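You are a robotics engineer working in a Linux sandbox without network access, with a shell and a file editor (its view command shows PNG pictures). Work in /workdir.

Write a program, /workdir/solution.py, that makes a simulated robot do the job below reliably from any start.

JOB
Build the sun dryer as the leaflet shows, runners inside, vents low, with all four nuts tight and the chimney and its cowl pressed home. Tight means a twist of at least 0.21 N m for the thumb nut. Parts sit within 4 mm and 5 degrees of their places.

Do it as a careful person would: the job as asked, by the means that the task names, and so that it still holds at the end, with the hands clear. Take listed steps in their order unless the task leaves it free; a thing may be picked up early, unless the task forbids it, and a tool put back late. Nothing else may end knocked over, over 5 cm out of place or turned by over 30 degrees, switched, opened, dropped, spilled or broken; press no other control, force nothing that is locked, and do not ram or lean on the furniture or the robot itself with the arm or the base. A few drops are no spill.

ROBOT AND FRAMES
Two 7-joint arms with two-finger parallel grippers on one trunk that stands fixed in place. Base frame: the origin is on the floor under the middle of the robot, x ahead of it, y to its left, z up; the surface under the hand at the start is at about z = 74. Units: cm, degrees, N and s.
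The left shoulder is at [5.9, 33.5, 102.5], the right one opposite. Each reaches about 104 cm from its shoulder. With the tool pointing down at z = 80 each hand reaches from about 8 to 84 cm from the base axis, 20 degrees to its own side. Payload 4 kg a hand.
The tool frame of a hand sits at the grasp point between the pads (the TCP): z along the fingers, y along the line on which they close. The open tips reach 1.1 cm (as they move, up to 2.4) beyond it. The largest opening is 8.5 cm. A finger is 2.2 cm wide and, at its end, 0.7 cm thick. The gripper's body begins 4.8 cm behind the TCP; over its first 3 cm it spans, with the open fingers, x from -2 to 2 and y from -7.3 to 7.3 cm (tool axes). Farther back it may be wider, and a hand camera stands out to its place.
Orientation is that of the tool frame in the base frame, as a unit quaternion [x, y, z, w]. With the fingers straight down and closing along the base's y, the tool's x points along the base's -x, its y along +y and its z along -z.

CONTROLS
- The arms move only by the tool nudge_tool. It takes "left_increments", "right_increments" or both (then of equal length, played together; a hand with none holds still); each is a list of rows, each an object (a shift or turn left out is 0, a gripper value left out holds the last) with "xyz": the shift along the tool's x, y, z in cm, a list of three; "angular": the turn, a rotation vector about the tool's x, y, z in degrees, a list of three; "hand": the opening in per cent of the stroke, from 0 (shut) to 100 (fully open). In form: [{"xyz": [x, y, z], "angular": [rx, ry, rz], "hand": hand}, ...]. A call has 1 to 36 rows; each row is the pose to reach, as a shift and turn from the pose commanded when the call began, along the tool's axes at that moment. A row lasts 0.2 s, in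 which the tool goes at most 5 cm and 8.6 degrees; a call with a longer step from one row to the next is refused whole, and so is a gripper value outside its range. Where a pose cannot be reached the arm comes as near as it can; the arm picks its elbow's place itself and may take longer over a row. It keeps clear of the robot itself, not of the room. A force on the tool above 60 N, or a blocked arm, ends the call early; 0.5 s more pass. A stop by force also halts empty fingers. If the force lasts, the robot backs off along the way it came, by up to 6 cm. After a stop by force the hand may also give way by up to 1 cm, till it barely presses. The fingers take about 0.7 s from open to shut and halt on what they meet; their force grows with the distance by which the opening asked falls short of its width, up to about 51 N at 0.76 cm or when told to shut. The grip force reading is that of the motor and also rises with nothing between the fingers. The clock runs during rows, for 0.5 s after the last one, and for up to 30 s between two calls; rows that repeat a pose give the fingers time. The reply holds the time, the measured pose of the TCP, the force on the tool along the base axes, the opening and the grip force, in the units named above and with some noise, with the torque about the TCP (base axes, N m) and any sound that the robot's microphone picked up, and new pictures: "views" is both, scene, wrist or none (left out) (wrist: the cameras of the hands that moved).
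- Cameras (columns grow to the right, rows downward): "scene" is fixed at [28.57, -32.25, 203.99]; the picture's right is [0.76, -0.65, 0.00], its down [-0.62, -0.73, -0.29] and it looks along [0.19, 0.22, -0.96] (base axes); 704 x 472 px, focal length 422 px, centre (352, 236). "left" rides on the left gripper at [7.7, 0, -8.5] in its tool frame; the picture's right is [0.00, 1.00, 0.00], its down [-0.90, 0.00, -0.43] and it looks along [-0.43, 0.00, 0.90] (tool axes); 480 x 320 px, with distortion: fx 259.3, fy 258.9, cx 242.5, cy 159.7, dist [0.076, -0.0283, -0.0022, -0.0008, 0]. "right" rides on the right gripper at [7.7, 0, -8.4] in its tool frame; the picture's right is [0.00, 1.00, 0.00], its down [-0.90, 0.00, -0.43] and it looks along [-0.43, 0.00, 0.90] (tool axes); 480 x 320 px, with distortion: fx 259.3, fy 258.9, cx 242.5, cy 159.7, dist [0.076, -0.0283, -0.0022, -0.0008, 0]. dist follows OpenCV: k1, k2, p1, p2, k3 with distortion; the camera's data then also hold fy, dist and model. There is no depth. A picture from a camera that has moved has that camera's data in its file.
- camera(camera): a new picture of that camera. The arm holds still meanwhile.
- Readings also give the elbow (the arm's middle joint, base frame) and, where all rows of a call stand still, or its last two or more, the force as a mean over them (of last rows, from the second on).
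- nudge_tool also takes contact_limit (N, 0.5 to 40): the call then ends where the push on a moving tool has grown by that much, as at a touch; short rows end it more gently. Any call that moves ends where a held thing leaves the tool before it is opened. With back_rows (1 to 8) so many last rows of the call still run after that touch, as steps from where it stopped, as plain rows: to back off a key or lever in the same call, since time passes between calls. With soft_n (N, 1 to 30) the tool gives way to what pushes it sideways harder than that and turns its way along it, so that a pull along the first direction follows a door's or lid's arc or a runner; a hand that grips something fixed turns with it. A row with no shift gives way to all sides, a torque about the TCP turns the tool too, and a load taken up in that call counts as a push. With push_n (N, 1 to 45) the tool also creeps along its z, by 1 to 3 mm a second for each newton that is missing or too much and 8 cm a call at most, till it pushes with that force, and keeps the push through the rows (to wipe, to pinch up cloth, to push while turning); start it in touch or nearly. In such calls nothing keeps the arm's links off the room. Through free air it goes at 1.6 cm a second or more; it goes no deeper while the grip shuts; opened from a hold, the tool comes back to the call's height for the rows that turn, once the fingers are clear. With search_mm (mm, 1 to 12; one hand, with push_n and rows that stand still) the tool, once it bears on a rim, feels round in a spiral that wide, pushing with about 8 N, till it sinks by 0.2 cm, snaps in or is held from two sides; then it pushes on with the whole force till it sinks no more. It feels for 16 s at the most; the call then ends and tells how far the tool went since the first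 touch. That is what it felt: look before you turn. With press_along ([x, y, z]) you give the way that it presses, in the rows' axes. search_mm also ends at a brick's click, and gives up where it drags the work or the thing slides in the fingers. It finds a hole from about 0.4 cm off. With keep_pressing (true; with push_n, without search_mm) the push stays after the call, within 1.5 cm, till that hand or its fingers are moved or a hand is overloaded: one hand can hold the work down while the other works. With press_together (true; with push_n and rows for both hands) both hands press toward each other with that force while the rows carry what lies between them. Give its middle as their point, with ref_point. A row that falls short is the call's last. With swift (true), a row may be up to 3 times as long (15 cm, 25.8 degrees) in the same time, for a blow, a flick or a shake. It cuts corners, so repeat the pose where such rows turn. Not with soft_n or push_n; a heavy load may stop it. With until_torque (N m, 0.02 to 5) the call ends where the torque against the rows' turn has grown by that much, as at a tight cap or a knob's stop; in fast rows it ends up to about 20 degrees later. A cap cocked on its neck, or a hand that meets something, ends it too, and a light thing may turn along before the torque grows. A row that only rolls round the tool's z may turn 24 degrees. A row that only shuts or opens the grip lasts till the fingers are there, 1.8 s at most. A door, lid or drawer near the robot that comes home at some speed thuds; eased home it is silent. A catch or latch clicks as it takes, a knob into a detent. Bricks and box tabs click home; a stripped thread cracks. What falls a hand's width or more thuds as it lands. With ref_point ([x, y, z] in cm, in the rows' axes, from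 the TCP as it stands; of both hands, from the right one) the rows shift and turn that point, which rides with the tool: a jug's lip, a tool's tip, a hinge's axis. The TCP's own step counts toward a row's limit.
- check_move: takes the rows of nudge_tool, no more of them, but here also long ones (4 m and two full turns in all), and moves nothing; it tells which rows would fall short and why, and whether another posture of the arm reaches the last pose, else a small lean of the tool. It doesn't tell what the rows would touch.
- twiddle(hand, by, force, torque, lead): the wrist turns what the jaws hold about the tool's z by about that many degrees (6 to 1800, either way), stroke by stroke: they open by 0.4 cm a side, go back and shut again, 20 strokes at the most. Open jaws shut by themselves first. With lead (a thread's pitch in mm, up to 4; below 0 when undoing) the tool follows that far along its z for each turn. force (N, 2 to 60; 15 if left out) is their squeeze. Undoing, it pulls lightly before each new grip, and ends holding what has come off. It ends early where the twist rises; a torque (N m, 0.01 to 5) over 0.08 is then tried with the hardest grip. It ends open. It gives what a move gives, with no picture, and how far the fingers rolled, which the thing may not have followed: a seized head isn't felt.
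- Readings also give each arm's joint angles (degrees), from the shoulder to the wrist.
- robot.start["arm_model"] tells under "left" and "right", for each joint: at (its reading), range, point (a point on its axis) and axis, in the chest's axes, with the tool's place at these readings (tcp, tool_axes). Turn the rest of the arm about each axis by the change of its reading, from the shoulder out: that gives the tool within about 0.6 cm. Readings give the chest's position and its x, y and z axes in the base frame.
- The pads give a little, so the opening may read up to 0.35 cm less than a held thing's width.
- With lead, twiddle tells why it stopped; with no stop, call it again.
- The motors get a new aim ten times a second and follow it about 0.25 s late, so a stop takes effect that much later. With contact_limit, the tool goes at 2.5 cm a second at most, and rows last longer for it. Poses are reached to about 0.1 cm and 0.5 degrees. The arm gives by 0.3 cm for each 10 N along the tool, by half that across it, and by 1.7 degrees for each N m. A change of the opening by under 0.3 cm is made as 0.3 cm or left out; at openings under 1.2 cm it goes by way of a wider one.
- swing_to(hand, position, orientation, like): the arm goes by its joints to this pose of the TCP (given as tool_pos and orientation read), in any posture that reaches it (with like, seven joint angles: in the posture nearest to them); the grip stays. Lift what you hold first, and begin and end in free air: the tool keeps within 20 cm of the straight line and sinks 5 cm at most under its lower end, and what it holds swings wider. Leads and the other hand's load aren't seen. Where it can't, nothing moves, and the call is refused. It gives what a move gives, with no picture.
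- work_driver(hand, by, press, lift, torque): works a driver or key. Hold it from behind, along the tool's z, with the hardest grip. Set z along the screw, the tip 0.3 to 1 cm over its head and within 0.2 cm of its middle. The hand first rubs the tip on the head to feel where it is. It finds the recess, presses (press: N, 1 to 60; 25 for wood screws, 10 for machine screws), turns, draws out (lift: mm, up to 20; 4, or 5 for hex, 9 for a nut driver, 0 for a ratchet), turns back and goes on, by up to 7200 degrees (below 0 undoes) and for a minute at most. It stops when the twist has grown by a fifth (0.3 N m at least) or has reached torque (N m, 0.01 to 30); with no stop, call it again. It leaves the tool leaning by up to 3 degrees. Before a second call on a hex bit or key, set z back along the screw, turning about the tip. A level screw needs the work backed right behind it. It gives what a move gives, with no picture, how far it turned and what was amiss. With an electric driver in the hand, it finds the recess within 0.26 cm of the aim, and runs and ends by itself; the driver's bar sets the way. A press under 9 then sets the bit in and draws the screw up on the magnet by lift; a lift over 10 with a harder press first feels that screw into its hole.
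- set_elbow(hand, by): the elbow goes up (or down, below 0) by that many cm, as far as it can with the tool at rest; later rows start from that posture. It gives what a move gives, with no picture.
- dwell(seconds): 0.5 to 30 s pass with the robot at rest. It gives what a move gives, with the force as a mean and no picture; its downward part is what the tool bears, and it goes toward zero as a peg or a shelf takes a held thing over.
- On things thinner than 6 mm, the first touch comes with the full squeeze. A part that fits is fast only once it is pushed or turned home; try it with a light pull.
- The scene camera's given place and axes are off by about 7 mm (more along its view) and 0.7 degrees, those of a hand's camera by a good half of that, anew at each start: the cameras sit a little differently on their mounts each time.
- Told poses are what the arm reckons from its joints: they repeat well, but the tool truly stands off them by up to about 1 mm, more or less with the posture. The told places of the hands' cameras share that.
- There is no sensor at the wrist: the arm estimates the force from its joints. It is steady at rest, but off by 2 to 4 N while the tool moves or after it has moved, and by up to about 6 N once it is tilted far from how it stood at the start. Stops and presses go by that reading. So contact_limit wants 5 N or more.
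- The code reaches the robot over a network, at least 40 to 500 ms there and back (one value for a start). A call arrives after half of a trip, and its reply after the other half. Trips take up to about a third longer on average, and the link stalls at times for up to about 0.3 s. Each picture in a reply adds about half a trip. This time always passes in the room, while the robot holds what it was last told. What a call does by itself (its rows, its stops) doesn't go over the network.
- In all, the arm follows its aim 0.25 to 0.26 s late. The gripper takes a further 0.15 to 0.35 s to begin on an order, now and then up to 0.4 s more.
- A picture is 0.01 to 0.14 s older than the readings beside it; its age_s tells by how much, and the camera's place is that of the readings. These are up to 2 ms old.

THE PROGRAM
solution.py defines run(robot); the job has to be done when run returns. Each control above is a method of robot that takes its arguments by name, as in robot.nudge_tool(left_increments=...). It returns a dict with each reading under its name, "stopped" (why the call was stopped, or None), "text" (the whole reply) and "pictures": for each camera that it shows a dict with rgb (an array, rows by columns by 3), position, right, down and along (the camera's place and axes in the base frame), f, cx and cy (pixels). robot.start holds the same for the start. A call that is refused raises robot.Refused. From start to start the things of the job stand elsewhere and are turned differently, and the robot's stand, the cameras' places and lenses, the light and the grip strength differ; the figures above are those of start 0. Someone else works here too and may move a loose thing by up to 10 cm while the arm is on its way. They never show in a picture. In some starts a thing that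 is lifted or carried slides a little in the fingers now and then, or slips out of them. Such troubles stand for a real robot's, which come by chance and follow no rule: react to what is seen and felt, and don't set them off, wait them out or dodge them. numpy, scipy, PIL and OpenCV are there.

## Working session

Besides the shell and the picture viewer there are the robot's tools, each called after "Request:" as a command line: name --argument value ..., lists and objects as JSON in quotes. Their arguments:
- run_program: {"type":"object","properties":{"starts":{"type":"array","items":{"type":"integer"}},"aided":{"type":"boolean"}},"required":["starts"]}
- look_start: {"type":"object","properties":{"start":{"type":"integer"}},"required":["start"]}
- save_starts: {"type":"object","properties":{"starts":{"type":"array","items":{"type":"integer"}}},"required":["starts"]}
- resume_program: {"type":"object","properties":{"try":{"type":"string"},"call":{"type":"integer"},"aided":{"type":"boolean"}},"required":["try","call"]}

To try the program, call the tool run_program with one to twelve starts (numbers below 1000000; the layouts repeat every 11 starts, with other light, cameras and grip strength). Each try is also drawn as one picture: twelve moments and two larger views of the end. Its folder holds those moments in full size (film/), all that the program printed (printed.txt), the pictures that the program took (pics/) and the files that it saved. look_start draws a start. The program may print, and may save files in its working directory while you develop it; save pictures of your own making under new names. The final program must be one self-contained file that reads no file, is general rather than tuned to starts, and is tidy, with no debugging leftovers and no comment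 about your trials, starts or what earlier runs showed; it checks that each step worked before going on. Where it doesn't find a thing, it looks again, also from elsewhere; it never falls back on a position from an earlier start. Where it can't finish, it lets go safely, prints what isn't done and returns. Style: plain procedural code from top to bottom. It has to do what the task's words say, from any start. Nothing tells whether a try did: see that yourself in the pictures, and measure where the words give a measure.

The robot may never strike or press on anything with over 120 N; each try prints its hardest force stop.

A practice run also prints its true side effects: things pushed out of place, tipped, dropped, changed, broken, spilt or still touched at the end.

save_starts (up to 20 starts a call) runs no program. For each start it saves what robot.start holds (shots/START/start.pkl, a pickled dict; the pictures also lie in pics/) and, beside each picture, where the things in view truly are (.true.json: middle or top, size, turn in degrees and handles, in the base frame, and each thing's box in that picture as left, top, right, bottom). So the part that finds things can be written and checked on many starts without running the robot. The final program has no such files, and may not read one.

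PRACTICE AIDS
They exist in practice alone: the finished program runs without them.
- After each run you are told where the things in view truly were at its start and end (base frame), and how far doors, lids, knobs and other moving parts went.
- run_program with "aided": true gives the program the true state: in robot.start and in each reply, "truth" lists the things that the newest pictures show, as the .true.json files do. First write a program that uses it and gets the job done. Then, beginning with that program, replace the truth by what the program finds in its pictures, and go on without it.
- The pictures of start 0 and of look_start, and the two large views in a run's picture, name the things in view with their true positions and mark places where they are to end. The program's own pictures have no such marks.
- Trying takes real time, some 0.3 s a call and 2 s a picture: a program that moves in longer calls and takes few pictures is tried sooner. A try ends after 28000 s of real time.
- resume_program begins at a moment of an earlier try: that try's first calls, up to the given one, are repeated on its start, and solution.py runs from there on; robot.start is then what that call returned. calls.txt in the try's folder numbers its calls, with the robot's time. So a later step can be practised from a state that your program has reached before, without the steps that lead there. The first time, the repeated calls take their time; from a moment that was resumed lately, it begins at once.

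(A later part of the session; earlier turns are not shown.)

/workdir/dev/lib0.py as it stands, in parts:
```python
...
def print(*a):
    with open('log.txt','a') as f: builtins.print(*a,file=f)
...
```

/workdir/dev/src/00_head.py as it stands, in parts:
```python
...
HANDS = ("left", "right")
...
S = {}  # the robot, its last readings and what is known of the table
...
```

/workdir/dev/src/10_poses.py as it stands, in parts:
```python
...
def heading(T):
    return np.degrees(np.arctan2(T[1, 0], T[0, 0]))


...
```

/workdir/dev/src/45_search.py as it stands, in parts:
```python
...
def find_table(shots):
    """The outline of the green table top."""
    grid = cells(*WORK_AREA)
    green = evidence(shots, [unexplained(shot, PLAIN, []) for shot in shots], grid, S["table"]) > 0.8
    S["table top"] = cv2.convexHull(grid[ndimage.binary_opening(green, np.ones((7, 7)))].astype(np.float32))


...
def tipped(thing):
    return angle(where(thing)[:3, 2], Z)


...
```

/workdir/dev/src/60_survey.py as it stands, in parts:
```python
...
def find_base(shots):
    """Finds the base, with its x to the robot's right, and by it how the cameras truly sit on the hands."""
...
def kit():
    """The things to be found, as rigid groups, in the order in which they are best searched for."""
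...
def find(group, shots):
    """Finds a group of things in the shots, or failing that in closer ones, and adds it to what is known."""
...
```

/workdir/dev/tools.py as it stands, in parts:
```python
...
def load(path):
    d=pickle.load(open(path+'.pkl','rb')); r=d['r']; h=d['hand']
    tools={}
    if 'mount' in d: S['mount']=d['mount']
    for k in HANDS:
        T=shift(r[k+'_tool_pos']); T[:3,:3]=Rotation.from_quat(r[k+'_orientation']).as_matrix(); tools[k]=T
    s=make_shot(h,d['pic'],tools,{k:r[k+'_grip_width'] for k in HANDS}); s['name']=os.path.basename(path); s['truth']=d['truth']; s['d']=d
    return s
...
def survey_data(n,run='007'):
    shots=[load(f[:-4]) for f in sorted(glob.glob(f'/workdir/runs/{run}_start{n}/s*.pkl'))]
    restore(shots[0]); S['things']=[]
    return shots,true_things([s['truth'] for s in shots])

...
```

```bash
cd /workdir; cat dev/tools.py dev/mont.py; ls runs runs/008_start1 | head -80; ls view | wc -l
```

```text
import glob,pickle,os,sys
import numpy as np
np.set_printoptions(precision=3,suppress=True,linewidth=200)
SRC=''.join(open(f).read() for f in sorted(glob.glob('/workdir/dev/src/*.py')))
exec(compile(SRC,'SRC','exec'),globals())
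S['mount error']={h:np.eye(4) for h in HANDS}
S['mount']={h:frame(np.array([7.686,0,-8.455]),np.array([-0.43,0,0.903]),Y) for h in HANDS}
S['green']={h:np.array([98.,122,95]) for h in HANDS}
K6=np.array([1,1,1,57.3,57.3,57.3])
def load(path):
    d=pickle.load(open(path+'.pkl','rb')); r=d['r']; h=d['hand']
    tools={}
    if 'mount' in d: S['mount']=d['mount']
    for k in HANDS:
        T=shift(r[k+'_tool_pos']); T[:3,:3]=Rotation.from_quat(r[k+'_orientation']).as_matrix(); tools[k]=T
    s=make_shot(h,d['pic'],tools,{k:r[k+'_grip_width'] for k in HANDS}); s['name']=os.path.basename(path); s['truth']=d['truth']; s['d']=d
    return s
def draw(shot,things,others=(),sc=3,crop=None,flip=True,gamma=0.8):
    im=cv2.resize(shot['rgb'][:,:,::-1].astype(np.uint8),None,fx=sc,fy=sc,interpolation=cv2.INTER_CUBIC)
    im=(255*(im/255.)**gamma).astype(np.uint8)
    allp=[]
    for t in things:
        P,T,o=visible_edges(shot,t,list(others)+list(things))
        if not len(P): continue
        px=(project(shot,apply(pose_in(shot,t),P))+0.5)*sc-0.5
        allp.append(px)
        for p,k in zip(px,o): cv2.circle(im,tuple(np.round(p*16).astype(int)),16,(255,0,255) if k else (255,255,0),-1,cv2.LINE_AA,4)
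    if crop is not None and allp:
        c=(np.vstack(allp).min(0)+np.vstack(allp).max(0))/2
        im=cv2.getRectSubPix(im,crop,tuple(map(float,c)))
    if flip: im=np.ascontiguousarray(im[::-1,::-1])
    cv2.putText(im,shot.get('name',''),(5,18),0,0.6,(0,255,255),2)
    return im
def sheet(ims,cols,out='/workdir/view/a.png'):
    ims=list(ims)
    while len(ims)%cols: ims.append(ims[0]*0)
    cv2.imwrite(out,np.vstack([np.hstack(ims[i:i+cols]) for i in range(0,len(ims),cols)]))
def rectify(shot,T,x0,x1,y0,y1,res,grid=1,gamma=0.8):
    xs=np.arange(x0,x1,1/res); ys=np.arange(y1,y0,-1/res)
    P=np.stack(list(np.meshgrid(xs,ys))+[np.zeros((len(ys),len(xs)))],-1)
    px=project(shot,apply(T,P)).astype(np.float32)
    im=cv2.remap(shot['rgb'][:,:,::-1].astype(np.uint8),px,None,cv2.INTER_CUBIC)
    im=(255*(im/255.)**gamma).astype(np.uint8)
    for x in np.arange(np.ceil(x0/grid)*grid,x1,grid):
        cv2.putText(im,'%g'%x,(int((x-x0)*res)-4,12),0,0.4,(0,255,255),1)
        for y in np.arange(np.ceil(y0/grid)*grid,y1,grid): cv2.circle(im,(int(round((x-x0)*res)),int(round((y1-y)*res))),1,(255,255,0),-1)
    for y in np.arange(np.ceil(y0/grid)*grid,y1,grid): cv2.putText(im,'%g'%y,(1,int((y1-y)*res)+4),0,0.4,(0,255,255),1)
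    return im
def shapefit(shots,build,p0,free,reaches=(4,3,2,2,2),others=(),wob=None):
    """build(p)->list of things; fits the named parameters by finite differences"""
    p=dict(p0)
    for reach in reaches:
        J=[];r=[];w=[]
        for si,s in enumerate(shots):
            th=build(p); alt=[build({**p,k:p[k]+1e-4}) for k in free]
            for i,t in enumerate(th):
                if t.get('only in',s) is not s: continue
                P,T,o=visible_edges(s,t,list(others)+th)
                if not len(P): continue
                W=apply(pose_in(s,t),P); px=project(s,W); al=unit(project(s,apply(pose_in(s,t),P+0.01*T))-px); n=np.c_[al[:,1],-al[:,0]]
                off,c=match_edges(s,px,n,reach); j=np.zeros((len(P),len(free)))
                for k,a in enumerate(alt):
                    P2,_,_=visible_edges(s,a[i],list(others)+a)
                    if len(P2)==len(P): j[:,k]=((project(s,apply(pose_in(s,a[i]),P2))-px)*n).sum(1)/1e-4
                    else: c=c*0
                J.append(j); r.append(off); w.append(np.clip((c-1.5)/8,0,1)*np.where(o,1,0.5))
        J=np.vstack(J); r=np.concatenate(r); w=np.concatenate(w); x=np.zeros(len(free))
        for sc in np.geomspace(0.6*reach,0.2*reach,6):
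            ww=w/(1+((r-J@x)/sc)**2)**2
            H=(J.T*ww)@J+np.eye(len(free))*1; x=np.linalg.solve(H,(J.T*ww)@r)
        for k,d in zip(free,x): p[k]+=d
    sd=0.4*np.sqrt(np.diag(np.linalg.inv(H)))
    print('  '.join('%s=%.3f(%.3f)'%(k,p[k],s) for k,s in zip(free,sd)),'| med',np.median(abs(r[w>0.3])).round(3))
    return p

def start_of(n):
    d=pickle.load(open(f'/workdir/shots/{n}/start.pkl','rb')); learn_arms(d); S.update(readings=d,things=[],table=74.0); return d
def restore(s):
    d=s['d']; S['mount']=d['mount']; S['mount error']=dict(d['err']); S['table']=d['table']; S['readings']=d['r']
    S['things']=[{**t,'shape':SHAPES[t['kind']]} for t in d['things'] if t['kind'] in SHAPES]; return S['things']
start_of(0)

KINDS={'dryer base':('base',1.2),'corner post':('post',-5.8),'end wall':('end wall',-5.5),'vented wall':('vented wall',-5.5),'heat plate':('heat plate',-1.4),'drying screen':('screen',-1.4),'glazed lid':('lid',-1.85),'thermometer':('thermometer',-1.7),'thumb nut':('nut',-0.85)}
def true_things(truths):
    out=[]
    for tr in truths:
        for t in tr or []:
            k,dz=KINDS[t['name']]
            P=shift(np.array(t['centre'],float))@turn(Z,t['yaw'])@shift(0,-0.39*(k=='end wall'),dz)
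            if not any(o['kind']==k and np.linalg.norm(o['pose'][:3,3]-P[:3,3])<0.5 for o in out): out.append({**make_thing(k,P),'tilt':t.get('tilt')})
    return out
def survey_data(n,run='007'):
    shots=[load(f[:-4]) for f in sorted(glob.glob(f'/workdir/runs/{run}_start{n}/s*.pkl'))]
    restore(shots[0]); S['things']=[]
    return shots,true_things([s['truth'] for s in shots])

PAL=np.array([(60,110,60),(30,60,130),(80,220,240),(0,0,0),(0,0,255),(255,255,255)],np.uint8)
def classim(s):
    c=colour_classes(s); im=PAL[c]; im[c<0]=(160,80,160); return cv2.resize(np.ascontiguousarray(im[::-1,::-1]),None,fx=2,fy=2,interpolation=0)
import cv2,numpy as np,pickle,sys
# mont.py out dir cols scale names...
out,dr,cols,sc=sys.argv[1],sys.argv[2],int(sys.argv[3]),float(sys.argv[4])
def L(k):
    if k.endswith('.png'): im=cv2.imread(f'{dr}/{k}')
    else: im=pickle.load(open(f'{dr}/{k}.pkl','rb'))['pic']['rgb'][:,:,::-1]
    if im.shape[0]==320: im=im[::-1,::-1]
    im=cv2.resize(im,(int(480*sc),int(320*sc)),interpolation=cv2.INTER_CUBIC)
    im=(255*(im/255.)**0.8).astype(np.uint8)
    cv2.putText(im,k,(5,18),0,0.6,(0,255,255),2); return im
ims=[L(k) for k in sys.argv[5:]]
while len(ims)%cols: ims.append(ims[0]*0)
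cv2.imwrite(out,np.vstack([np.hstack(ims[i:i+cols]) for i in range(0,len(ims),cols)]))
runs:
002_start8
003_start8
005_start8
006_start1
007_start0
007_start1
007_start10
007_start2
007_start3
007_start4
007_start5
007_start6
007_start7
007_start8
007_start9
008_start1

runs/008_start1:
calls.txt
film
film.png
log.txt
pics
printed.txt
s001.pkl
s002.pkl
s003.pkl
s004.pkl
s005.pkl
s006.pkl
s007.pkl
s008.pkl
s009.pkl
s010.pkl
s011.pkl
s012.pkl
s013.pkl
s014.pkl
s015.pkl
s016.pkl
s017.pkl
s018.pkl
s019.pkl
s020.pkl
s021.pkl
s022.pkl
s023.pkl
s024.pkl
s025.pkl
s026.pkl
s027.pkl
s028.pkl
s029.pkl
s030.pkl
s031.pkl
s032.pkl
s033.pkl
s034.pkl
s035.pkl
s036.pkl
s037.pkl
s038.pkl
s039.pkl
s040.pkl
solution.py
state_ends.pk
state_posts.pk
state_survey.pk
28
```

View /workdir/runs/008_start1/film.png

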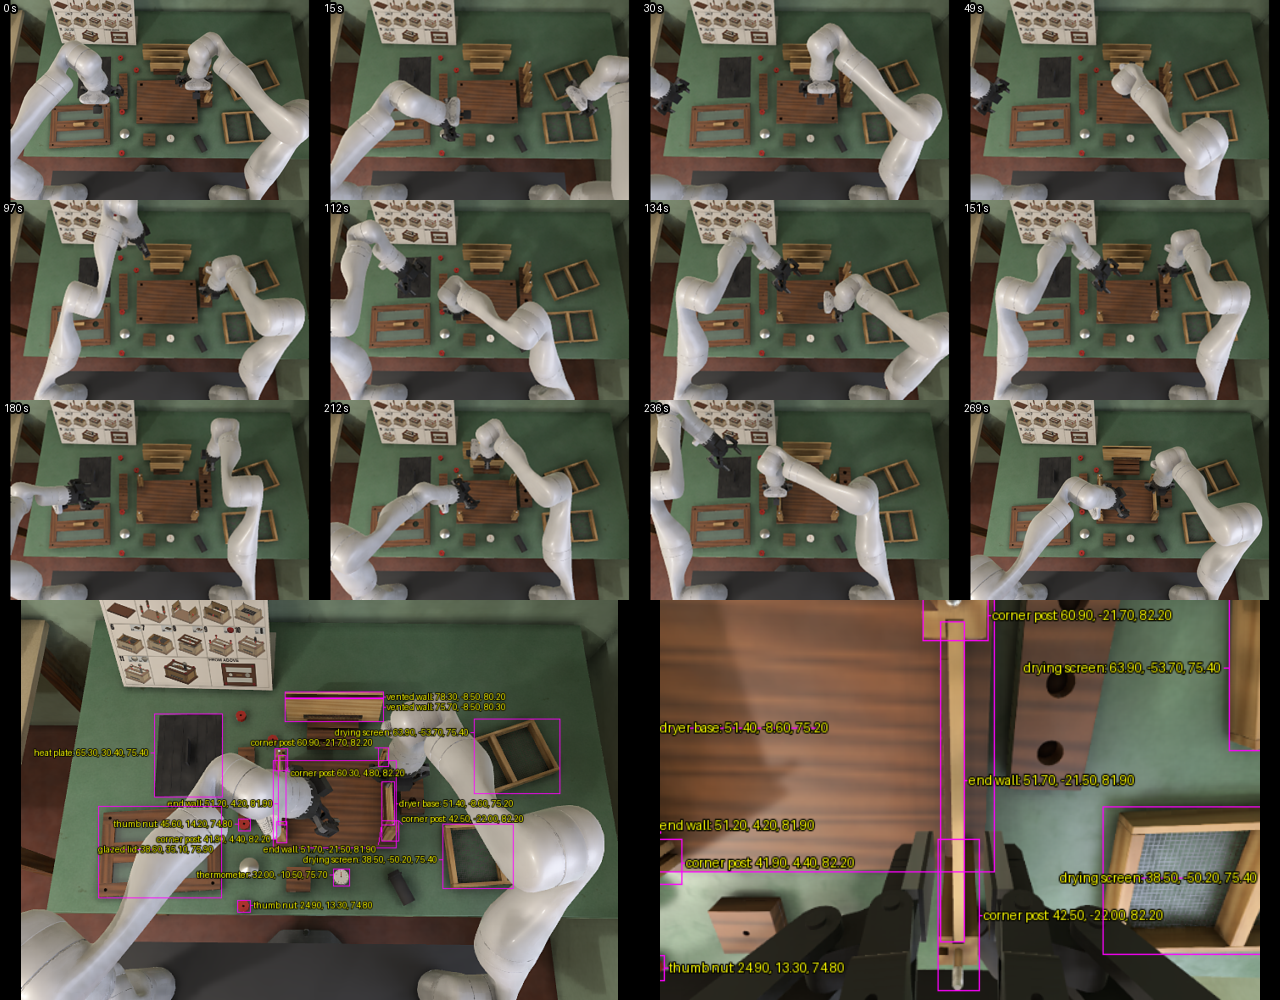

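```bash
cd /workdir; cut -c1-230 runs/008_start1/log.txt | sed -n '35,200p' | grep -v "^#.*travel" | tail -75; cat runs/008_start1/printed.txt | tail -5 | cut -c1-600
```

```text
lowered 0.029274172097643714 [-0.02  0.01  0.03 -0.28 -0.02 -0.08]
#65 t=140.3 rt=158 fit_part/let_go/set_opening r nudge n=1  p=[42.54, -22.1, 86.33] F=[-0.6, 0.4, -0.7] T=[-0.03, -0.19, 0.09] w=3.88 q=[-9, 29, -35, 114, 24, 45, 51] 
#66 t=141.9 rt=159 fit_part/let_go r nudge n=4  p=[42.5, -22.1, 91.34] F=[0.3, 0.6, -0.5] T=[-0.14, -0.04, 0.05] w=3.88 q=[-12, 24, -39, 110, 19, 53, 55] 
#67 photo right s024
placed 0.9084967320261438 [-0.02  0.03  0.05 -0.1  -0.08 -0.02]
#69 photo right s025
pre-grasp post 0.937984496124031 [ 0.06 -0.03 -0.   -0.61 -0.32 -0.13]
#70 t=148.4 rt=165 fit_part/take r nudge n=3  p=[62.3, -29.08, 90.24] F=[-0.4, 0.3, -0.8] T=[-0.11, -0.09, 0.11] w=3.91 q=[-2, 42, -11, 72, 8, 67, -9] 
#71 t=150.8 rt=167 fit_part/take r nudge n=8 {'contact_limit': 9} p=[62.3, -28.99, 86.68] F=[-1.0, 1.0, 0.1] T=[0.04, -0.11, 0.03] w=3.91 q=[-2, 45, -12, 75, 10, 62, -11] 
#72 t=152.4 rt=169 fit_part/take/set_opening r nudge n=1  p=[62.27, -29.09, 86.66] F=[0.6, -1.0, -0.1] T=[0.24, 0.13, 0.01] w=2.39 q=[-3, 45, -12, 75, 10, 62, -10] 
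#73 t=154.0 rt=171 fit_part/take r nudge n=4  p=[62.31, -29.08, 90.66] F=[-0.1, 1.0, -2.6] T=[-0.21, -0.06, -0.08] w=2.39 q=[-3, 42, -12, 72, 9, 68, -10] 
#76 photo right s026
#78 photo left s027
in hand 0.8817204301075269 [ 0.04 -0.    0.04  0.04  0.36 -0.02] base 0.9801980198019802 [ 0.08 -0.04  0.02 -0.01  0.01  0.13]
#79 t=166.3 rt=189 fit_part/lower r nudge n=2  p=[60.19, 4.78, 88.69] F=[-0.5, 0.9, 0.2] T=[-0.15, 0.03, 0.14] w=2.39 q=[38, 56, 10, 46, -8, 78, -120] 
#80 t=168.3 rt=192 fit_part/lower r nudge n=6 {'contact_limit': 7} p=[60.27, 4.74, 87.57] F=[-1.0, 1.7, -0.6] T=[0.05, -0.08, 0.03] w=2.39 q=[38, 57, 10, 45, -8, 78, -120] 
#81 t=169.7 rt=194 fit_part/lower r nudge n=3 {'contact_limit': 9} p=[60.32, 4.78, 86.45] F=[-0.7, 1.0, 0.2] T=[-0.18, 0.02, -0.06] w=2.39 q=[38, 58, 10, 46, -8, 77, -120] 
lowered -0.05172582926381608 [-0.02  0.   -0.05  0.2  -0.18 -0.1 ]
#82 t=171.1 rt=196 fit_part/let_go/set_opening r nudge n=1  p=[60.3, 4.7, 86.34] F=[1.3, 0.8, -0.3] T=[-0.37, 0.12, -0.04] w=3.88 q=[38, 58, 10, 46, -8, 76, -120] 
#83 t=172.7 rt=197 fit_part/let_go r nudge n=4  p=[60.35, 4.71, 91.32] F=[-0.8, 1.1, -0.7] T=[-0.12, 0.0, 0.02] w=3.88 q=[38, 56, 10, 41, -8, 84, -120] 
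#84 photo right s028
placed 0.9050632911392406 [-0.04 -0.01 -0.03 -0.1  -0.06 -0.2 ]
#86 photo right s029
pre-grasp post 0.968944099378882 [ 0.02 -0.08 -0.   -0.33  0.17 -0.5 ]
#87 t=177.6 rt=202 fit_part/take r nudge n=3  p=[67.43, -29.09, 90.32] F=[0.5, -0.2, 0.1] T=[0.02, 0.02, -0.01] w=3.91 q=[7, 48, 8, 59, -7, 73, -89] 
#88 t=180.2 rt=204 fit_part/take r nudge n=9 {'contact_limit': 9} p=[67.38, -29.11, 86.63] F=[0.5, -0.6, 0.3] T=[-0.09, 0.05, 0.03] w=3.91 q=[7, 51, 8, 61, -7, 69, -89] 
#89 t=181.8 rt=206 fit_part/take/set_opening r nudge n=1  p=[67.39, -29.11, 86.66] F=[0.0, -0.2, 0.5] T=[-0.08, -0.07, 0.05] w=2.39 q=[7, 51, 8, 61, -7, 69, -89] 
#90 t=183.4 rt=207 fit_part/take r nudge n=4  p=[67.45, -29.19, 90.68] F=[-1.1, 1.0, -1.3] T=[-0.11, -0.11, -0.15] w=2.39 q=[7, 49, 9, 58, -7, 75, -90] 
#93 photo right s030
#95 photo left s031
in hand 0.958139534883721 [-0.01 -0.    0.13  0.13  0.08 -0.  ] base 0.9673202614379085 [-0.07  0.04 -0.01 -0.    0.01 -0.01]
#96 t=194.4 rt=220 fit_part/lower r nudge n=2  p=[60.83, -21.68, 88.7] F=[0.8, 0.2, -0.2] T=[-0.07, 0.18, -0.08] w=2.39 q=[-6, 46, -34, 75, 27, 67, 61] 
#97 t=196.4 rt=223 fit_part/lower r nudge n=6 {'contact_limit': 7} p=[60.92, -21.68, 87.59] F=[-1.8, -0.7, -0.5] T=[0.11, 0.21, -0.04] w=2.39 q=[-6, 47, -34, 75, 27, 66, 61] 
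#98 t=197.8 rt=226 fit_part/lower r nudge n=3 {'contact_limit': 9} p=[60.94, -21.66, 86.47] F=[-3.6, 0.2, 1.3] T=[-0.08, 0.26, -0.06] w=2.39 q=[-6, 48, -34, 75, 27, 64, 61] 
lowered -0.05554704853764747 [ 0.02  0.04 -0.06  0.34 -0.16  0.14]
#99 t=199.2 rt=228 fit_part/let_go/set_opening r nudge n=1  p=[60.99, -21.62, 86.39] F=[-0.3, -0.8, -0.2] T=[0.21, -0.03, -0.09] w=3.88 q=[-6, 48, -34, 76, 27, 64, 61] 
#100 t=200.8 rt=230 fit_part/let_go r nudge n=4  p=[61.01, -21.66, 91.44] F=[-1.1, -0.4, -1.1] T=[0.24, 0.04, -0.02] w=3.88 q=[-6, 45, -35, 72, 25, 70, 62] 
#101 photo right s032
placed 0.8986486486486487 [ 0.04  0.04  0.02 -0.14  0.01  0.02]
CHECKPOINT posts call 101
#103 photo right s033
pre-grasp end wall 0.9444444444444444 [ 0.06 -0.77 -0.02 -3.84  0.14 -0.1 ]
#104 t=206.8 rt=235 fit_part/take r nudge n=3  p=[68.26, -8.26, 88.78] F=[-0.3, -0.3, -1.0] T=[0.09, -0.11, 0.05] w=2.13 q=[12, 56, -31, 52, 30, 72, 53] 
#105 t=209.2 rt=237 fit_part/take r nudge n=8 {'contact_limit': 9} p=[68.27, -8.36, 85.22] F=[-0.6, 0.2, -0.3] T=[0.04, -0.04, -0.01] w=2.13 q=[11, 58, -30, 56, 31, 67, 52] 
#106 t=210.6 rt=238 fit_part/take/set_opening r nudge n=1  p=[68.18, -8.33, 85.24] F=[-2.1, 0.0, 0.2] T=[0.2, 0.33, 0.11] w=0.61 q=[11, 58, -30, 55, 30, 67, 52] 
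#107 t=212.4 rt=241 fit_part/take r nudge n=5  p=[67.81, -8.35, 89.28] F=[1.3, 0.4, -2.3] T=[-0.07, 0.36, -0.03] w=0.61 q=[11, 55, -31, 54, 30, 71, 53] 
#110 photo right s034
#112 photo left s035
in hand 0.9605263157894737 [ 0.12 -0.    0.1  -0.05  0.01 -0.01] base 0.803030303030303 [-0.05 -0.08 -0.03 -0.    0.01 -0.1 ]
#113 t=225.1 rt=255 fit_part/lower r nudge n=2  p=[51.25, 4.55, 98.47] F=[1.1, 0.3, -0.7] T=[-0.04, 0.28, -0.11] w=0.61 q=[21, 48, -47, 56, 33, 87, 123] 
#114 t=227.3 rt=258 fit_part/lower r nudge n=7 {'contact_limit': 7} p=[51.19, 4.66, 97.19] F=[0.1, -0.1, -1.7] T=[-0.12, 0.15, 0.03] w=0.61 q=[21, 49, -47, 58, 34, 85, 122] 
#115 t=232.3 rt=268 fit_part/lower r nudge n=21 {'contact_limit': 9} p=[51.11, 4.66, 86.85] F=[-1.1, 0.0, 1.6] T=[0.12, -0.15, -0.02] w=0.61 q=[19, 55, -46, 68, 38, 72, 118] 
lowered -0.041439952780706335 [ 0.07 -0.04 -0.04  0.09 -0.05  0.04]
#116 t=233.7 rt=270 fit_part/let_go/set_opening r nudge n=1  p=[51.11, 4.64, 86.76] F=[-1.5, 0.3, 0.5] T=[0.15, -0.2, -0.04] w=2.07 q=[19, 55, -46, 68, 38, 72, 118] 
#117 t=235.3 rt=272 fit_part/let_go r nudge n=4  p=[51.12, 4.66, 91.79] F=[0.2, 0.4, -0.7] T=[0.06, 0.12, 0.09] w=2.07 q=[20, 52, -47, 64, 36, 78, 120] 
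#118 photo right s036
placed 0.7261904761904762 [ 0.09  0.01 -0.03  0.22 -0.06 -0.05]
#120 photo right s037
pre-grasp end wall 0.4666666666666667 [-0.01  0.11  0.01 -0.27 -0.03 -0.24]
#121 t=241.9 rt=277 fit_part/take r nudge n=3  p=[71.38, -8.35, 89.57] F=[-1.2, -0.4, -1.6] T=[0.09, -0.24, 0.08] w=2.13 q=[14, 63, -27, 33, 25, 84, 61] 
#122 t=244.5 rt=279 fit_part/take r nudge n=9 {'contact_limit': 9} p=[71.41, -8.56, 85.95] F=[-0.2, 1.4, 0.3] T=[-0.25, -0.04, 0.0] w=2.13 q=[14, 65, -27, 36, 25, 80, 60] 
#123 t=246.1 rt=281 fit_part/take/set_opening r nudge n=1  p=[71.49, -8.53, 86.03] F=[1.2, 0.5, 1.0] T=[-0.27, -0.32, 0.0] w=0.61 q=[14, 64, -27, 37, 26, 79, 60] 
#124 t=247.7 rt=284 fit_part/take r nudge n=4  p=[71.14, -8.45, 89.96] F=[0.2, 1.2, -2.2] T=[-0.24, -0.19, 0.07] w=0.61 q=[14, 63, -27, 32, 25, 85, 61] 
#126 photo right s038
#128 photo left s039
in hand 0.832579185520362 [-0.08  0.    0.18 -0.13 -0.32 -0.02] base 0.9735099337748344 [ 0.15  0.12  0.    0.01 -0.03 -0.12]
#129 t=257.9 rt=296 fit_part/lower r nudge n=2  p=[51.69, -21.94, 99.09] F=[0.6, -1.3, -1.2] T=[0.27, 0.2, -0.07] w=0.61 q=[1, 26, -18, 85, 8, 70, -20] 
#130 t=259.8 rt=299 fit_part/lower r nudge n=6 {'contact_limit': 7} p=[51.75, -21.89, 98.03] F=[-1.3, -0.6, -1.4] T=[0.18, -0.24, -0.14] w=0.61 q=[2, 26, -18, 87, 8, 68, -20] 
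#131 t=264.8 rt=309 fit_part/lower r nudge n=21 {'contact_limit': 9} p=[51.67, -21.9, 87.66] F=[-2.3, -1.1, 3.0] T=[0.1, -0.28, 0.15] w=0.61 q=[3, 33, -16, 96, 11, 52, -22] 
lowered 0.028207863870818528 [-0.02  0.03  0.03 -0.02 -0.08  0.06]
#132 t=266.6 rt=312 fit_part/let_go/set_opening r nudge n=1  p=[51.63, -21.9, 87.65] F=[-1.3, -0.6, -0.6] T=[0.04, -0.2, 0.16] w=2.07 q=[3, 33, -16, 97, 11, 51, -22] 
#133 t=268.4 rt=313 fit_part/let_go r nudge n=4  p=[51.7, -21.97, 92.49] F=[-1.2, 0.2, -1.3] T=[-0.02, -0.03, -0.12] w=2.07 q=[2, 30, -17, 92, 9, 60, -21] 
#134 photo right s040
placed 0.6987951807228916 [0.02 0.09 0.04 0.16 0.04 0.06]
CHECKPOINT ends call 134
```

```bash
cd /workdir; cat > dev/t.py <<'E'
from tools import *
for i in list(range(1,41)):
    d=pickle.load(open('/workdir/runs/008_start1/s%03d.pkl'%i,'rb'))
    o=[(t['name'][:3],t['centre'],t['yaw'],t.get('tilt')) for t in d['truth'] or [] if 'wall' in t['name']]
    if o: print(i,d['r']['t'],o)
print(d['truth'][0])
E
cd dev; python3 t.py | cut -c1-260
```

```text
1 4.7 [('end', [68.1, -8.4, 80.3], 90.0, 3), ('ven', [75.5, -8.4, 80.3], -90.0, 0), ('end', [71.5, -8.4, 80.3], 90.0, 3), ('ven', [78.9, -8.4, 80.3], -90.0, 0)]
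2 7.2 [('end', [68.1, -8.4, 80.3], 90.0, 3), ('ven', [75.5, -8.4, 80.3], -90.0, 0), ('end', [71.5, -8.4, 80.3], 90.0, 3), ('ven', [78.9, -8.4, 80.3], -90.0, 0)]
3 10.3 [('end', [68.1, -8.4, 80.3], 90.0, 3), ('ven', [75.5, -8.4, 80.3], -90.0, 0), ('end', [71.5, -8.4, 80.3], 90.0, 3), ('ven', [78.9, -8.4, 80.3], -90.0, 0)]
4 12.6 [('end', [68.1, -8.4, 80.3], 90.0, 3), ('ven', [75.5, -8.4, 80.3], -90.0, 0), ('end', [71.5, -8.4, 80.3], 90.0, 3), ('ven', [78.9, -8.4, 80.3], -90.0, 0)]
5 15.4 [('end', [68.1, -8.4, 80.3], 90.0, 3), ('ven', [75.5, -8.4, 80.3], -90.0, 0), ('end', [71.5, -8.4, 80.3], 90.0, 3), ('ven', [78.9, -8.4, 80.3], -90.0, 0)]
6 19.2 [('end', [68.1, -8.4, 80.3], 90.0, 3), ('ven', [75.5, -8.4, 80.3], -90.0, 0), ('end', [71.5, -8.4, 80.3], 90.0, 3), ('ven', [78.9, -8.4, 80.3], -90.0, 0)]
7 22.9 [('end', [68.1, -8.4, 80.3], 90.0, 3), ('ven', [75.5, -8.4, 80.3], -90.0, 0), ('end', [71.5, -8.4, 80.3], 90.0, 3), ('ven', [78.9, -8.4, 80.3], -90.0, 0)]
8 30.3 [('end', [68.1, -8.4, 80.3], 90.0, 3), ('ven', [75.5, -8.4, 80.3], -90.0, 0), ('end', [71.5, -8.4, 80.3], 90.0, 3), ('ven', [78.9, -8.4, 80.3], -90.0, 0)]
9 33.5 [('end', [68.1, -8.4, 80.3], 90.0, 3), ('ven', [75.5, -8.4, 80.3], -90.0, 0), ('end', [71.5, -8.4, 80.3], 90.0, 3), ('ven', [78.9, -8.4, 80.3], -90.0, 0)]
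10 36.0 [('end', [68.1, -8.4, 80.3], 90.0, 3), ('ven', [75.5, -8.4, 80.3], -90.0, 0), ('end', [71.5, -8.4, 80.3], 90.0, 3), ('ven', [78.9, -8.4, 80.3], -90.0, 0)]
11 39.2 [('end', [68.1, -8.4, 80.3], 90.0, 3), ('ven', [75.5, -8.4, 80.3], -90.0, 0), ('end', [71.5, -8.4, 80.3], 90.0, 3), ('ven', [78.9, -8.4, 80.3], -90.0, 0)]
12 42.2 [('end', [68.1, -8.4, 80.3], 90.0, 3), ('ven', [75.5, -8.4, 80.3], -90.0, 0), ('end', [71.5, -8.4, 80.3], 90.0, 3), ('ven', [78.9, -8.4, 80.3], -90.0, 0)]
13 45.7 [('end', [68.1, -8.4, 80.3], 90.0, 3), ('ven', [75.5, -8.4, 80.3], -90.0, 0), ('end', [71.5, -8.4, 80.3], 90.0, 3), ('ven', [78.9, -8.4, 80.3], -90.0, 0)]
14 49.4 [('end', [68.1, -8.4, 80.3], 90.0, 3), ('ven', [75.5, -8.4, 80.3], -90.0, 0), ('end', [71.5, -8.4, 80.3], 90.0, 3), ('ven', [78.9, -8.4, 80.3], -90.0, 0)]
15 69.9 [('end', [68.1, -8.4, 80.3], 90.0, 3), ('ven', [75.5, -8.4, 80.3], -90.0, 0), ('end', [71.5, -8.4, 80.3], 90.0, 3), ('ven', [78.9, -8.4, 80.3], -90.0, 0)]
16 74.3 [('end', [68.1, -8.4, 80.3], 90.0, 3), ('ven', [75.5, -8.4, 80.3], -90.0, 0), ('end', [71.5, -8.4, 80.3], 90.0, 3), ('ven', [78.9, -8.4, 80.3], -90.0, 0)]
17 90.5 [('end', [68.1, -8.4, 80.3], 90.0, 3), ('ven', [75.5, -8.4, 80.3], -90.0, 0), ('end', [71.5, -8.4, 80.3], 90.0, 3), ('ven', [78.9, -8.4, 80.3], -90.0, 0)]
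18 104.5 [('end', [68.1, -8.4, 80.3], 90.0, 3), ('ven', [75.5, -8.4, 80.3], -90.0, 0), ('end', [71.5, -8.4, 80.3], 90.0, 3), ('ven', [78.9, -8.4, 80.3], -90.0, 0)]
19 108.1 [('end', [68.1, -8.4, 80.3], 90.0, 3), ('ven', [75.5, -8.4, 80.3], -90.0, 0), ('end', [71.5, -8.4, 80.3], 90.0, 3), ('ven', [78.9, -8.4, 80.3], -90.0, 0)]
20 116.2 [('end', [68.1, -8.4, 80.3], 90.0, 3), ('ven', [75.5, -8.4, 80.3], -90.0, 0), ('end', [71.5, -8.4, 80.3], 90.0, 3), ('ven', [78.9, -8.4, 80.3], -90.0, 0)]
21 119.3 [('end', [68.1, -8.4, 80.3], 90.0, 3), ('ven', [75.5, -8.4, 80.3], -90.0, 0), ('end', [71.5, -8.4, 80.3], 90.0, 3), ('ven', [78.9, -8.4, 80.3], -90.0, 0)]
22 131.1 [('end', [68.1, -8.4, 80.3], 90.0, 3), ('ven', [75.5, -8.4, 80.3], -90.0, 0), ('end', [71.5, -8.4, 80.3], 90.0, 3), ('ven', [78.9, -8.4, 80.3], -90.0, 0)]
23 133.7 [('end', [68.1, -8.4, 80.3], 90.0, 3), ('ven', [75.5, -8.4, 80.3], -90.0, 0), ('end', [71.5, -8.4, 80.3], 90.0, 3), ('ven', [78.9, -8.4, 80.3], -90.0, 0)]
24 141.9 [('end', [68.1, -8.4, 80.3], 90.0, 3), ('ven', [75.5, -8.4, 80.3], -90.0, 0), ('end', [71.5, -8.4, 80.3], 90.0, 3), ('ven', [78.9, -8.4, 80.3], -90.0, 0)]
25 146.0 [('end', [68.1, -8.4, 80.3], 90.0, 3), ('ven', [75.5, -8.4, 80.3], -90.0, 0), ('end', [71.5, -8.4, 80.3], 90.0, 3), ('ven', [78.9, -8.4, 80.3], -90.0, 0)]
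26 160.9 [('end', [68.1, -8.4, 80.3], 90.0, 3), ('ven', [75.5, -8.4, 80.3], -90.0, 0), ('end', [71.5, -8.4, 80.3], 90.0, 3), ('ven', [78.9, -8.4, 80.3], -90.0, 0)]
27 164.6 [('end', [68.1, -8.4, 80.3], 90.0, 3), ('ven', [75.5, -8.4, 80.3], -90.0, 0), ('end', [71.5, -8.4, 80.3], 90.0, 3), ('ven', [78.9, -8.4, 80.3], -90.0, 0)]
28 172.7 [('end', [68.1, -8.4, 80.3], 90.0, 3), ('ven', [75.5, -8.4, 80.3], -90.0, 0), ('end', [71.5, -8.4, 80.3], 90.0, 3), ('ven', [78.9, -8.4, 80.3], -90.0, 0)]
29 175.8 [('end', [68.1, -8.4, 80.3], 90.0, 3), ('ven', [75.5, -8.4, 80.3], -90.0, 0), ('end', [71.5, -8.4, 80.3], 90.0, 3), ('ven', [78.9, -8.4, 80.3], -90.0, 0)]
30 190.0 [('end', [68.1, -8.4, 80.3], 90.0, 3), ('ven', [75.5, -8.4, 80.3], -90.0, 0), ('end', [71.5, -8.4, 80.3], 90.0, 3), ('ven', [78.9, -8.4, 80.3], -90.0, 0)]
31 192.7 [('end', [68.1, -8.4, 80.3], 90.0, 3), ('ven', [75.5, -8.4, 80.3], -90.0, 0), ('end', [71.5, -8.4, 80.3], 90.0, 3), ('ven', [78.9, -8.4, 80.3], -90.0, 0)]
32 200.8 [('end', [68.1, -8.4, 80.3], 90.0, 3), ('ven', [75.5, -8.4, 80.3], -90.0, 0), ('end', [71.5, -8.4, 80.3], 90.0, 3), ('ven', [78.9, -8.4, 80.3], -90.0, 0)]
33 203.7 [('end', [68.1, -8.4, 80.3], 90.0, 3), ('ven', [75.5, -8.4, 80.3], -90.0, 0), ('end', [71.5, -8.4, 80.3], 90.0, 3), ('ven', [78.9, -8.4, 80.3], -90.0, 0)]
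34 220.2 [('end', [51.1, 4.1, 94.1], -179.0, 0), ('ven', [76.1, -8.4, 80.3], -90.0, 0), ('end', [72.0, -8.4, 80.3], 90.0, 3), ('ven', [79.7, -8.4, 80.3], -90.0, 3)]
35 223.4 [('end', [51.1, 4.1, 94.0], -178.0, 0), ('ven', [76.1, -8.4, 80.3], -90.0, 0), ('end', [72.0, -8.4, 80.3], 90.0, 3), ('ven', [79.7, -8.4, 80.3], -90.0, 3)]
36 235.3 [('end', [51.2, 4.2, 81.9], -179.0, 0), ('ven', [76.1, -8.4, 80.3], -90.0, 0), ('end', [72.0, -8.4, 80.3], 90.0, 3), ('ven', [79.7, -8.4, 80.3], -90.0, 3)]
37 239.5 [('end', [51.2, 4.2, 81.9], -179.0, 0), ('ven', [76.1, -8.4, 80.3], -90.0, 0), ('end', [72.0, -8.4, 80.3], 90.0, 3), ('ven', [79.7, -8.4, 80.3], -90.0, 3)]
38 252.1 [('end', [51.2, 4.2, 81.9], -179.0, 0), ('ven', [75.7, -8.5, 80.3], -90.0, 3), ('end', [51.5, -21.4, 93.9], 1.0, 0), ('ven', [78.3, -8.5, 80.2], -90.0, 7)]
39 256.1 [('end', [51.2, 4.2, 81.9], -179.0, 0), ('ven', [75.7, -8.5, 80.3], -90.0, 3), ('end', [51.6, -21.4, 93.8], 1.0, 0), ('ven', [78.3, -8.5, 80.2], -90.0, 7)]
40 268.4 [('end', [51.2, 4.2, 81.9], -179.0, 0), ('ven', [75.7, -8.5, 80.3], -90.0, 3), ('end', [51.7, -21.5, 81.9], 1.0, 0), ('ven', [78.3, -8.5, 80.2], -90.0, 7)]
{'name': 'dryer base', 'centre': [51.4, -8.6, 75.2], 'size': [31.0, 23.0, 2.4], 'yaw': -89.0, 'tilt': 0, 'foot_top_z': [74.0, 76.4]}
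```

```bash
cd /workdir
cat > dev/t.py <<'E'
from tools import *
import time
for n in range(11):
    d=pickle.load(open(f'/workdir/view/found{n}.pk','rb'))
    L=d[0] if isinstance(d,tuple) else d
    print(n,[(k,np.round(p[:3,3],1).tolist(),round(heading(p))) for k,p in L if k in('base','wall rack','leaflet')],[np.round(p[:2,3],1).tolist() for k,p in L if k=='nut'])
E
cd dev; python3 t.py | cut -c1-300
```

```text
0 [('base', [49.2, -9.9, 76.3], -85)] [[78.2, 19.8], [53.9, 16.1], [46.9, 13.3], [25.2, 11.1]]
1 [('base', [51.4, -8.7, 76.2], 91)] [[76.4, 16.7], [69.1, 7.7], [24.9, 13.2], [45.6, 14.2]]
2 [('base', [50.0, -15.0, 76.4], 90)] [[76.2, 2.5], [75.1, 11.3], [34.8, 2.7], [41.9, 13.9]]
3 [('base', [49.8, -14.2, 76.5], -96)] [[68.3, -3.1], [62.4, 11.3], [75.1, 3.0], [34.3, 5.7]]
4 [('base', [50.0, -15.0, 76.4], 90)] [[68.2, 1.9], [62.3, 8.2], [25.2, 14.5]]
5 [('base', [55.0, -13.4, 76.6], 89)] [[70.3, -2.0], [76.2, 12.4], [54.6, 9.7], [36.2, 6.4]]Traceback (most recent call last):
  File "/workdir/dev/t.py", line 4, in <module>
    d=pickle.load(open(f'/workdir/view/found{n}.pk','rb'))
                  ~~~~^^^^^^^^^^^^^^^^^^^^^^^^^^^^^^^^^^^
FileNotFoundError: [Errno 2] No such file or directory: '/workdir/view/found6.pk'
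```

```bash
cd /workdir; cat > dev/mkstate.py <<'E'
import tools
from tools import *
import time
tools.look_at=lambda *a,**k: None
for n in map(int,sys.argv[1:]):
    t0=time.time()
    shots,truth=survey_data(n)
    S['mount error']={h:np.eye(4) for h in HANDS}
    find_table(shots)
    S['things']=[find_base(shots)]; S['base']=S['things'][0]; S['base']['placed']=True
    for g in kit():
        if not tools.find(g,shots): print(n,'missing',g[0]['kind'])
    st=pickle.load(open(f'/workdir/shots/{n}/start.pkl','rb'))
    pickle.dump(({k:v for k,v in S.items() if k not in('readings',)},truth),open(f'/workdir/view/state{n}.pk','wb'))
    print(n,round(time.time()-t0),[(t['kind'],np.round(t['pose'][:2,3],1).tolist(),round(heading(t['pose'])),round(tipped(t))) for t in S['things'] if t['kind'] in('base','wall rack','leaflet','nut','chimney','cowl','thermometer','block')],flush=True)
E
cd dev; (OMP_NUM_THREADS=1 python3 mkstate.py 0 1 2 3 4 5 > /tmp/a.txt 2>&1 &  OMP_NUM_THREADS=1 python3 mkstate.py 6 7 8 9 10 > /tmp/b.txt 2>&1; wait); cat /tmp/a.txt /tmp/b.txt | sed "s/'//g"
```

```text
0 29 [(base, [49.2, -9.9], -85, 0), (leaflet, [85.9, 27.7], 1, 0), (wall rack, [74.7, -5.5], 104, 0), (nut, [78.2, 19.8], 16, 0), (nut, [53.9, 16.1], -8, 1), (nut, [46.9, 13.3], 1, 1), (nut, [25.2, 11.2], 2, 0), (chimney, [42.0, -35.4], -19, 93), (cowl, [30.2, -13.2], 0, 0), (thermometer, [35.2, 16.0], -1, 2), (block, [31.6, 0.0], 0, 0)]
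1 29 [(base, [51.4, -8.7], -89, 0), (leaflet, [85.5, 29.4], -1, 0), (wall rack, [73.7, -8.5], 90, 0), (nut, [69.1, 7.7], -12, 1), (nut, [76.4, 16.7], -7, 0), (nut, [45.6, 14.2], -17, 1), (nut, [24.9, 13.2], -3, 0), (chimney, [32.7, -23.9], 27, 92), (cowl, [34.2, 12.1], 0, 1), (thermometer, [31.9, -10.6], 0, 2), (block, [31.5, -0.1], 0, 0)]
2 29 [(base, [50.0, -15.0], -90, 0), (leaflet, [84.2, 24.0], 0, 0), (wall rack, [72.9, -23.6], 95, 0), (nut, [75.1, 11.3], 12, 1), (nut, [76.2, 2.5], 6, 0), (nut, [34.8, 2.7], -2, 1), (nut, [41.9, 13.9], -7, 1), (chimney, [31.0, -44.3], 173, 92), (cowl, [25.2, -33.0], 0, 1), (thermometer, [27.5, -21.2], 0, 1), (block, [31.5, -5.0], 0, 0)]
3 missing end wall
3 31 [(base, [49.8, -14.2], -96, 0), (leaflet, [82.6, 35.0], -2, 0), (nut, [68.3, -3.1], -16, 0), (nut, [75.1, 3.0], -3, 0), (nut, [62.4, 11.3], -4, 1), (nut, [34.4, 5.7], 11, 1), (chimney, [30.5, -11.9], 72, 93), (cowl, [29.3, -37.0], 0, 1), (thermometer, [28.4, -27.2], 0, 0), (block, [31.6, -5.0], 0, 0)]
4 missing nut
4 32 [(base, [50.0, -15.0], -90, 0), (leaflet, [83.9, 23.2], -6, 0), (wall rack, [72.7, -17.0], 72, 0), (nut, [68.2, 1.9], -6, 0), (nut, [62.4, 8.2], 0, 1), (nut, [25.2, 14.5], -12, 0), (chimney, [34.8, -10.2], 60, 92), (cowl, [30.6, -21.0], 0, 0), (thermometer, [26.0, 2.8], 0, 0), (block, [31.5, -5.0], 0, 0)]
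5 31 [(base, [55.0, -13.4], -91, 0), (leaflet, [90.0, 27.6], 0, 0), (wall rack, [76.2, -14.6], 93, 0), (nut, [76.2, 12.4], 18, 0), (nut, [70.3, -2.1], 8, 1), (nut, [54.6, 9.7], -7, 1), (nut, [36.2, 6.4], 14, 0), (chimney, [45.3, -41.0], -114, 93), (cowl, [37.1, -31.6], 0, 1), (thermometer, [36.6, -14.6], -1, 3), (block, [36.5, -5.0], 0, 0)]
6 missing screen
6 missing screen
6 missing end wall
6 23 [(base, [49.3, -15.3], -90, 0), (leaflet, [82.2, 20.1], -9, 0), (nut, [84.5, -8.1], 8, 0), (nut, [28.1, 8.4], 7, 0), (nut, [33.7, 5.3], 9, 0), (nut, [71.2, 3.0], 3, 0), (chimney, [32.0, -30.0], -31, 92), (cowl, [31.5, -13.7], 0, 0), (thermometer, [37.5, 11.2], 0, 1), (block, [31.6, -4.9], 0, 0)]
7 29 [(base, [50.3, -9.4], -90, 0), (leaflet, [81.5, 38.3], -1, 0), (wall rack, [74.1, -3.6], 89, 0), (nut, [56.3, 17.7], -1, 0), (nut, [34.0, -6.8], 6, 1), (nut, [71.4, 10.7], 15, 0), (nut, [43.8, 10.0], 4, 0), (chimney, [31.0, -19.7], 103, 92), (cowl, [26.8, -10.5], 0, 0), (thermometer, [29.6, 10.6], 0, 1), (block, [31.5, 0.0], 0, 0)]
8 30 [(base, [51.0, -6.4], -87, 0), (leaflet, [86.0, 31.8], -1, 0), (wall rack, [72.8, -8.0], 89, 0), (nut, [66.5, 17.6], -14, 1), (nut, [78.7, 17.1], 6, 0), (nut, [54.7, 27.2], 9, 0), (nut, [32.6, 10.8], -1, 0), (chimney, [32.7, -16.6], 74, 93), (cowl, [30.6, -4.8], 0, 0), (thermometer, [34.0, 7.2], 0, 1), (block, [29.5, 4.1], 108, 0)]
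9 29 [(base, [45.2, -19.5], -88, 0), (leaflet, [78.5, 12.2], -5, 0), (wall rack, [69.4, -27.6], 85, 0), (nut, [72.8, -4.1], -15, 1), (nut, [62.0, -0.4], -10, 1), (nut, [61.9, -7.7], -12, 1), (nut, [32.8, 3.3], -4, 0), (chimney, [24.0, -29.3], 156, 93), (cowl, [25.5, -41.6], 0, 0), (thermometer, [26.9, -17.7], 98, 49), (block, [27.6, -20.7], -83, 0)]
10 missing end wall
10 31 [(base, [55.6, -20.7], -91, 0), (leaflet, [90.1, 18.1], 2, 0), (nut, [60.5, 7.6], -13, 1), (nut, [67.5, 6.8], -14, 1), (nut, [29.4, -3.0], -4, 1), (nut, [35.9, 1.4], 5, 0), (chimney, [37.2, -47.2], -145, 93), (cowl, [34.6, -34.1], 0, 0), (thermometer, [36.1, -22.9], 0, 1), (block, [36.5, -9.9], 0, 0)]
```

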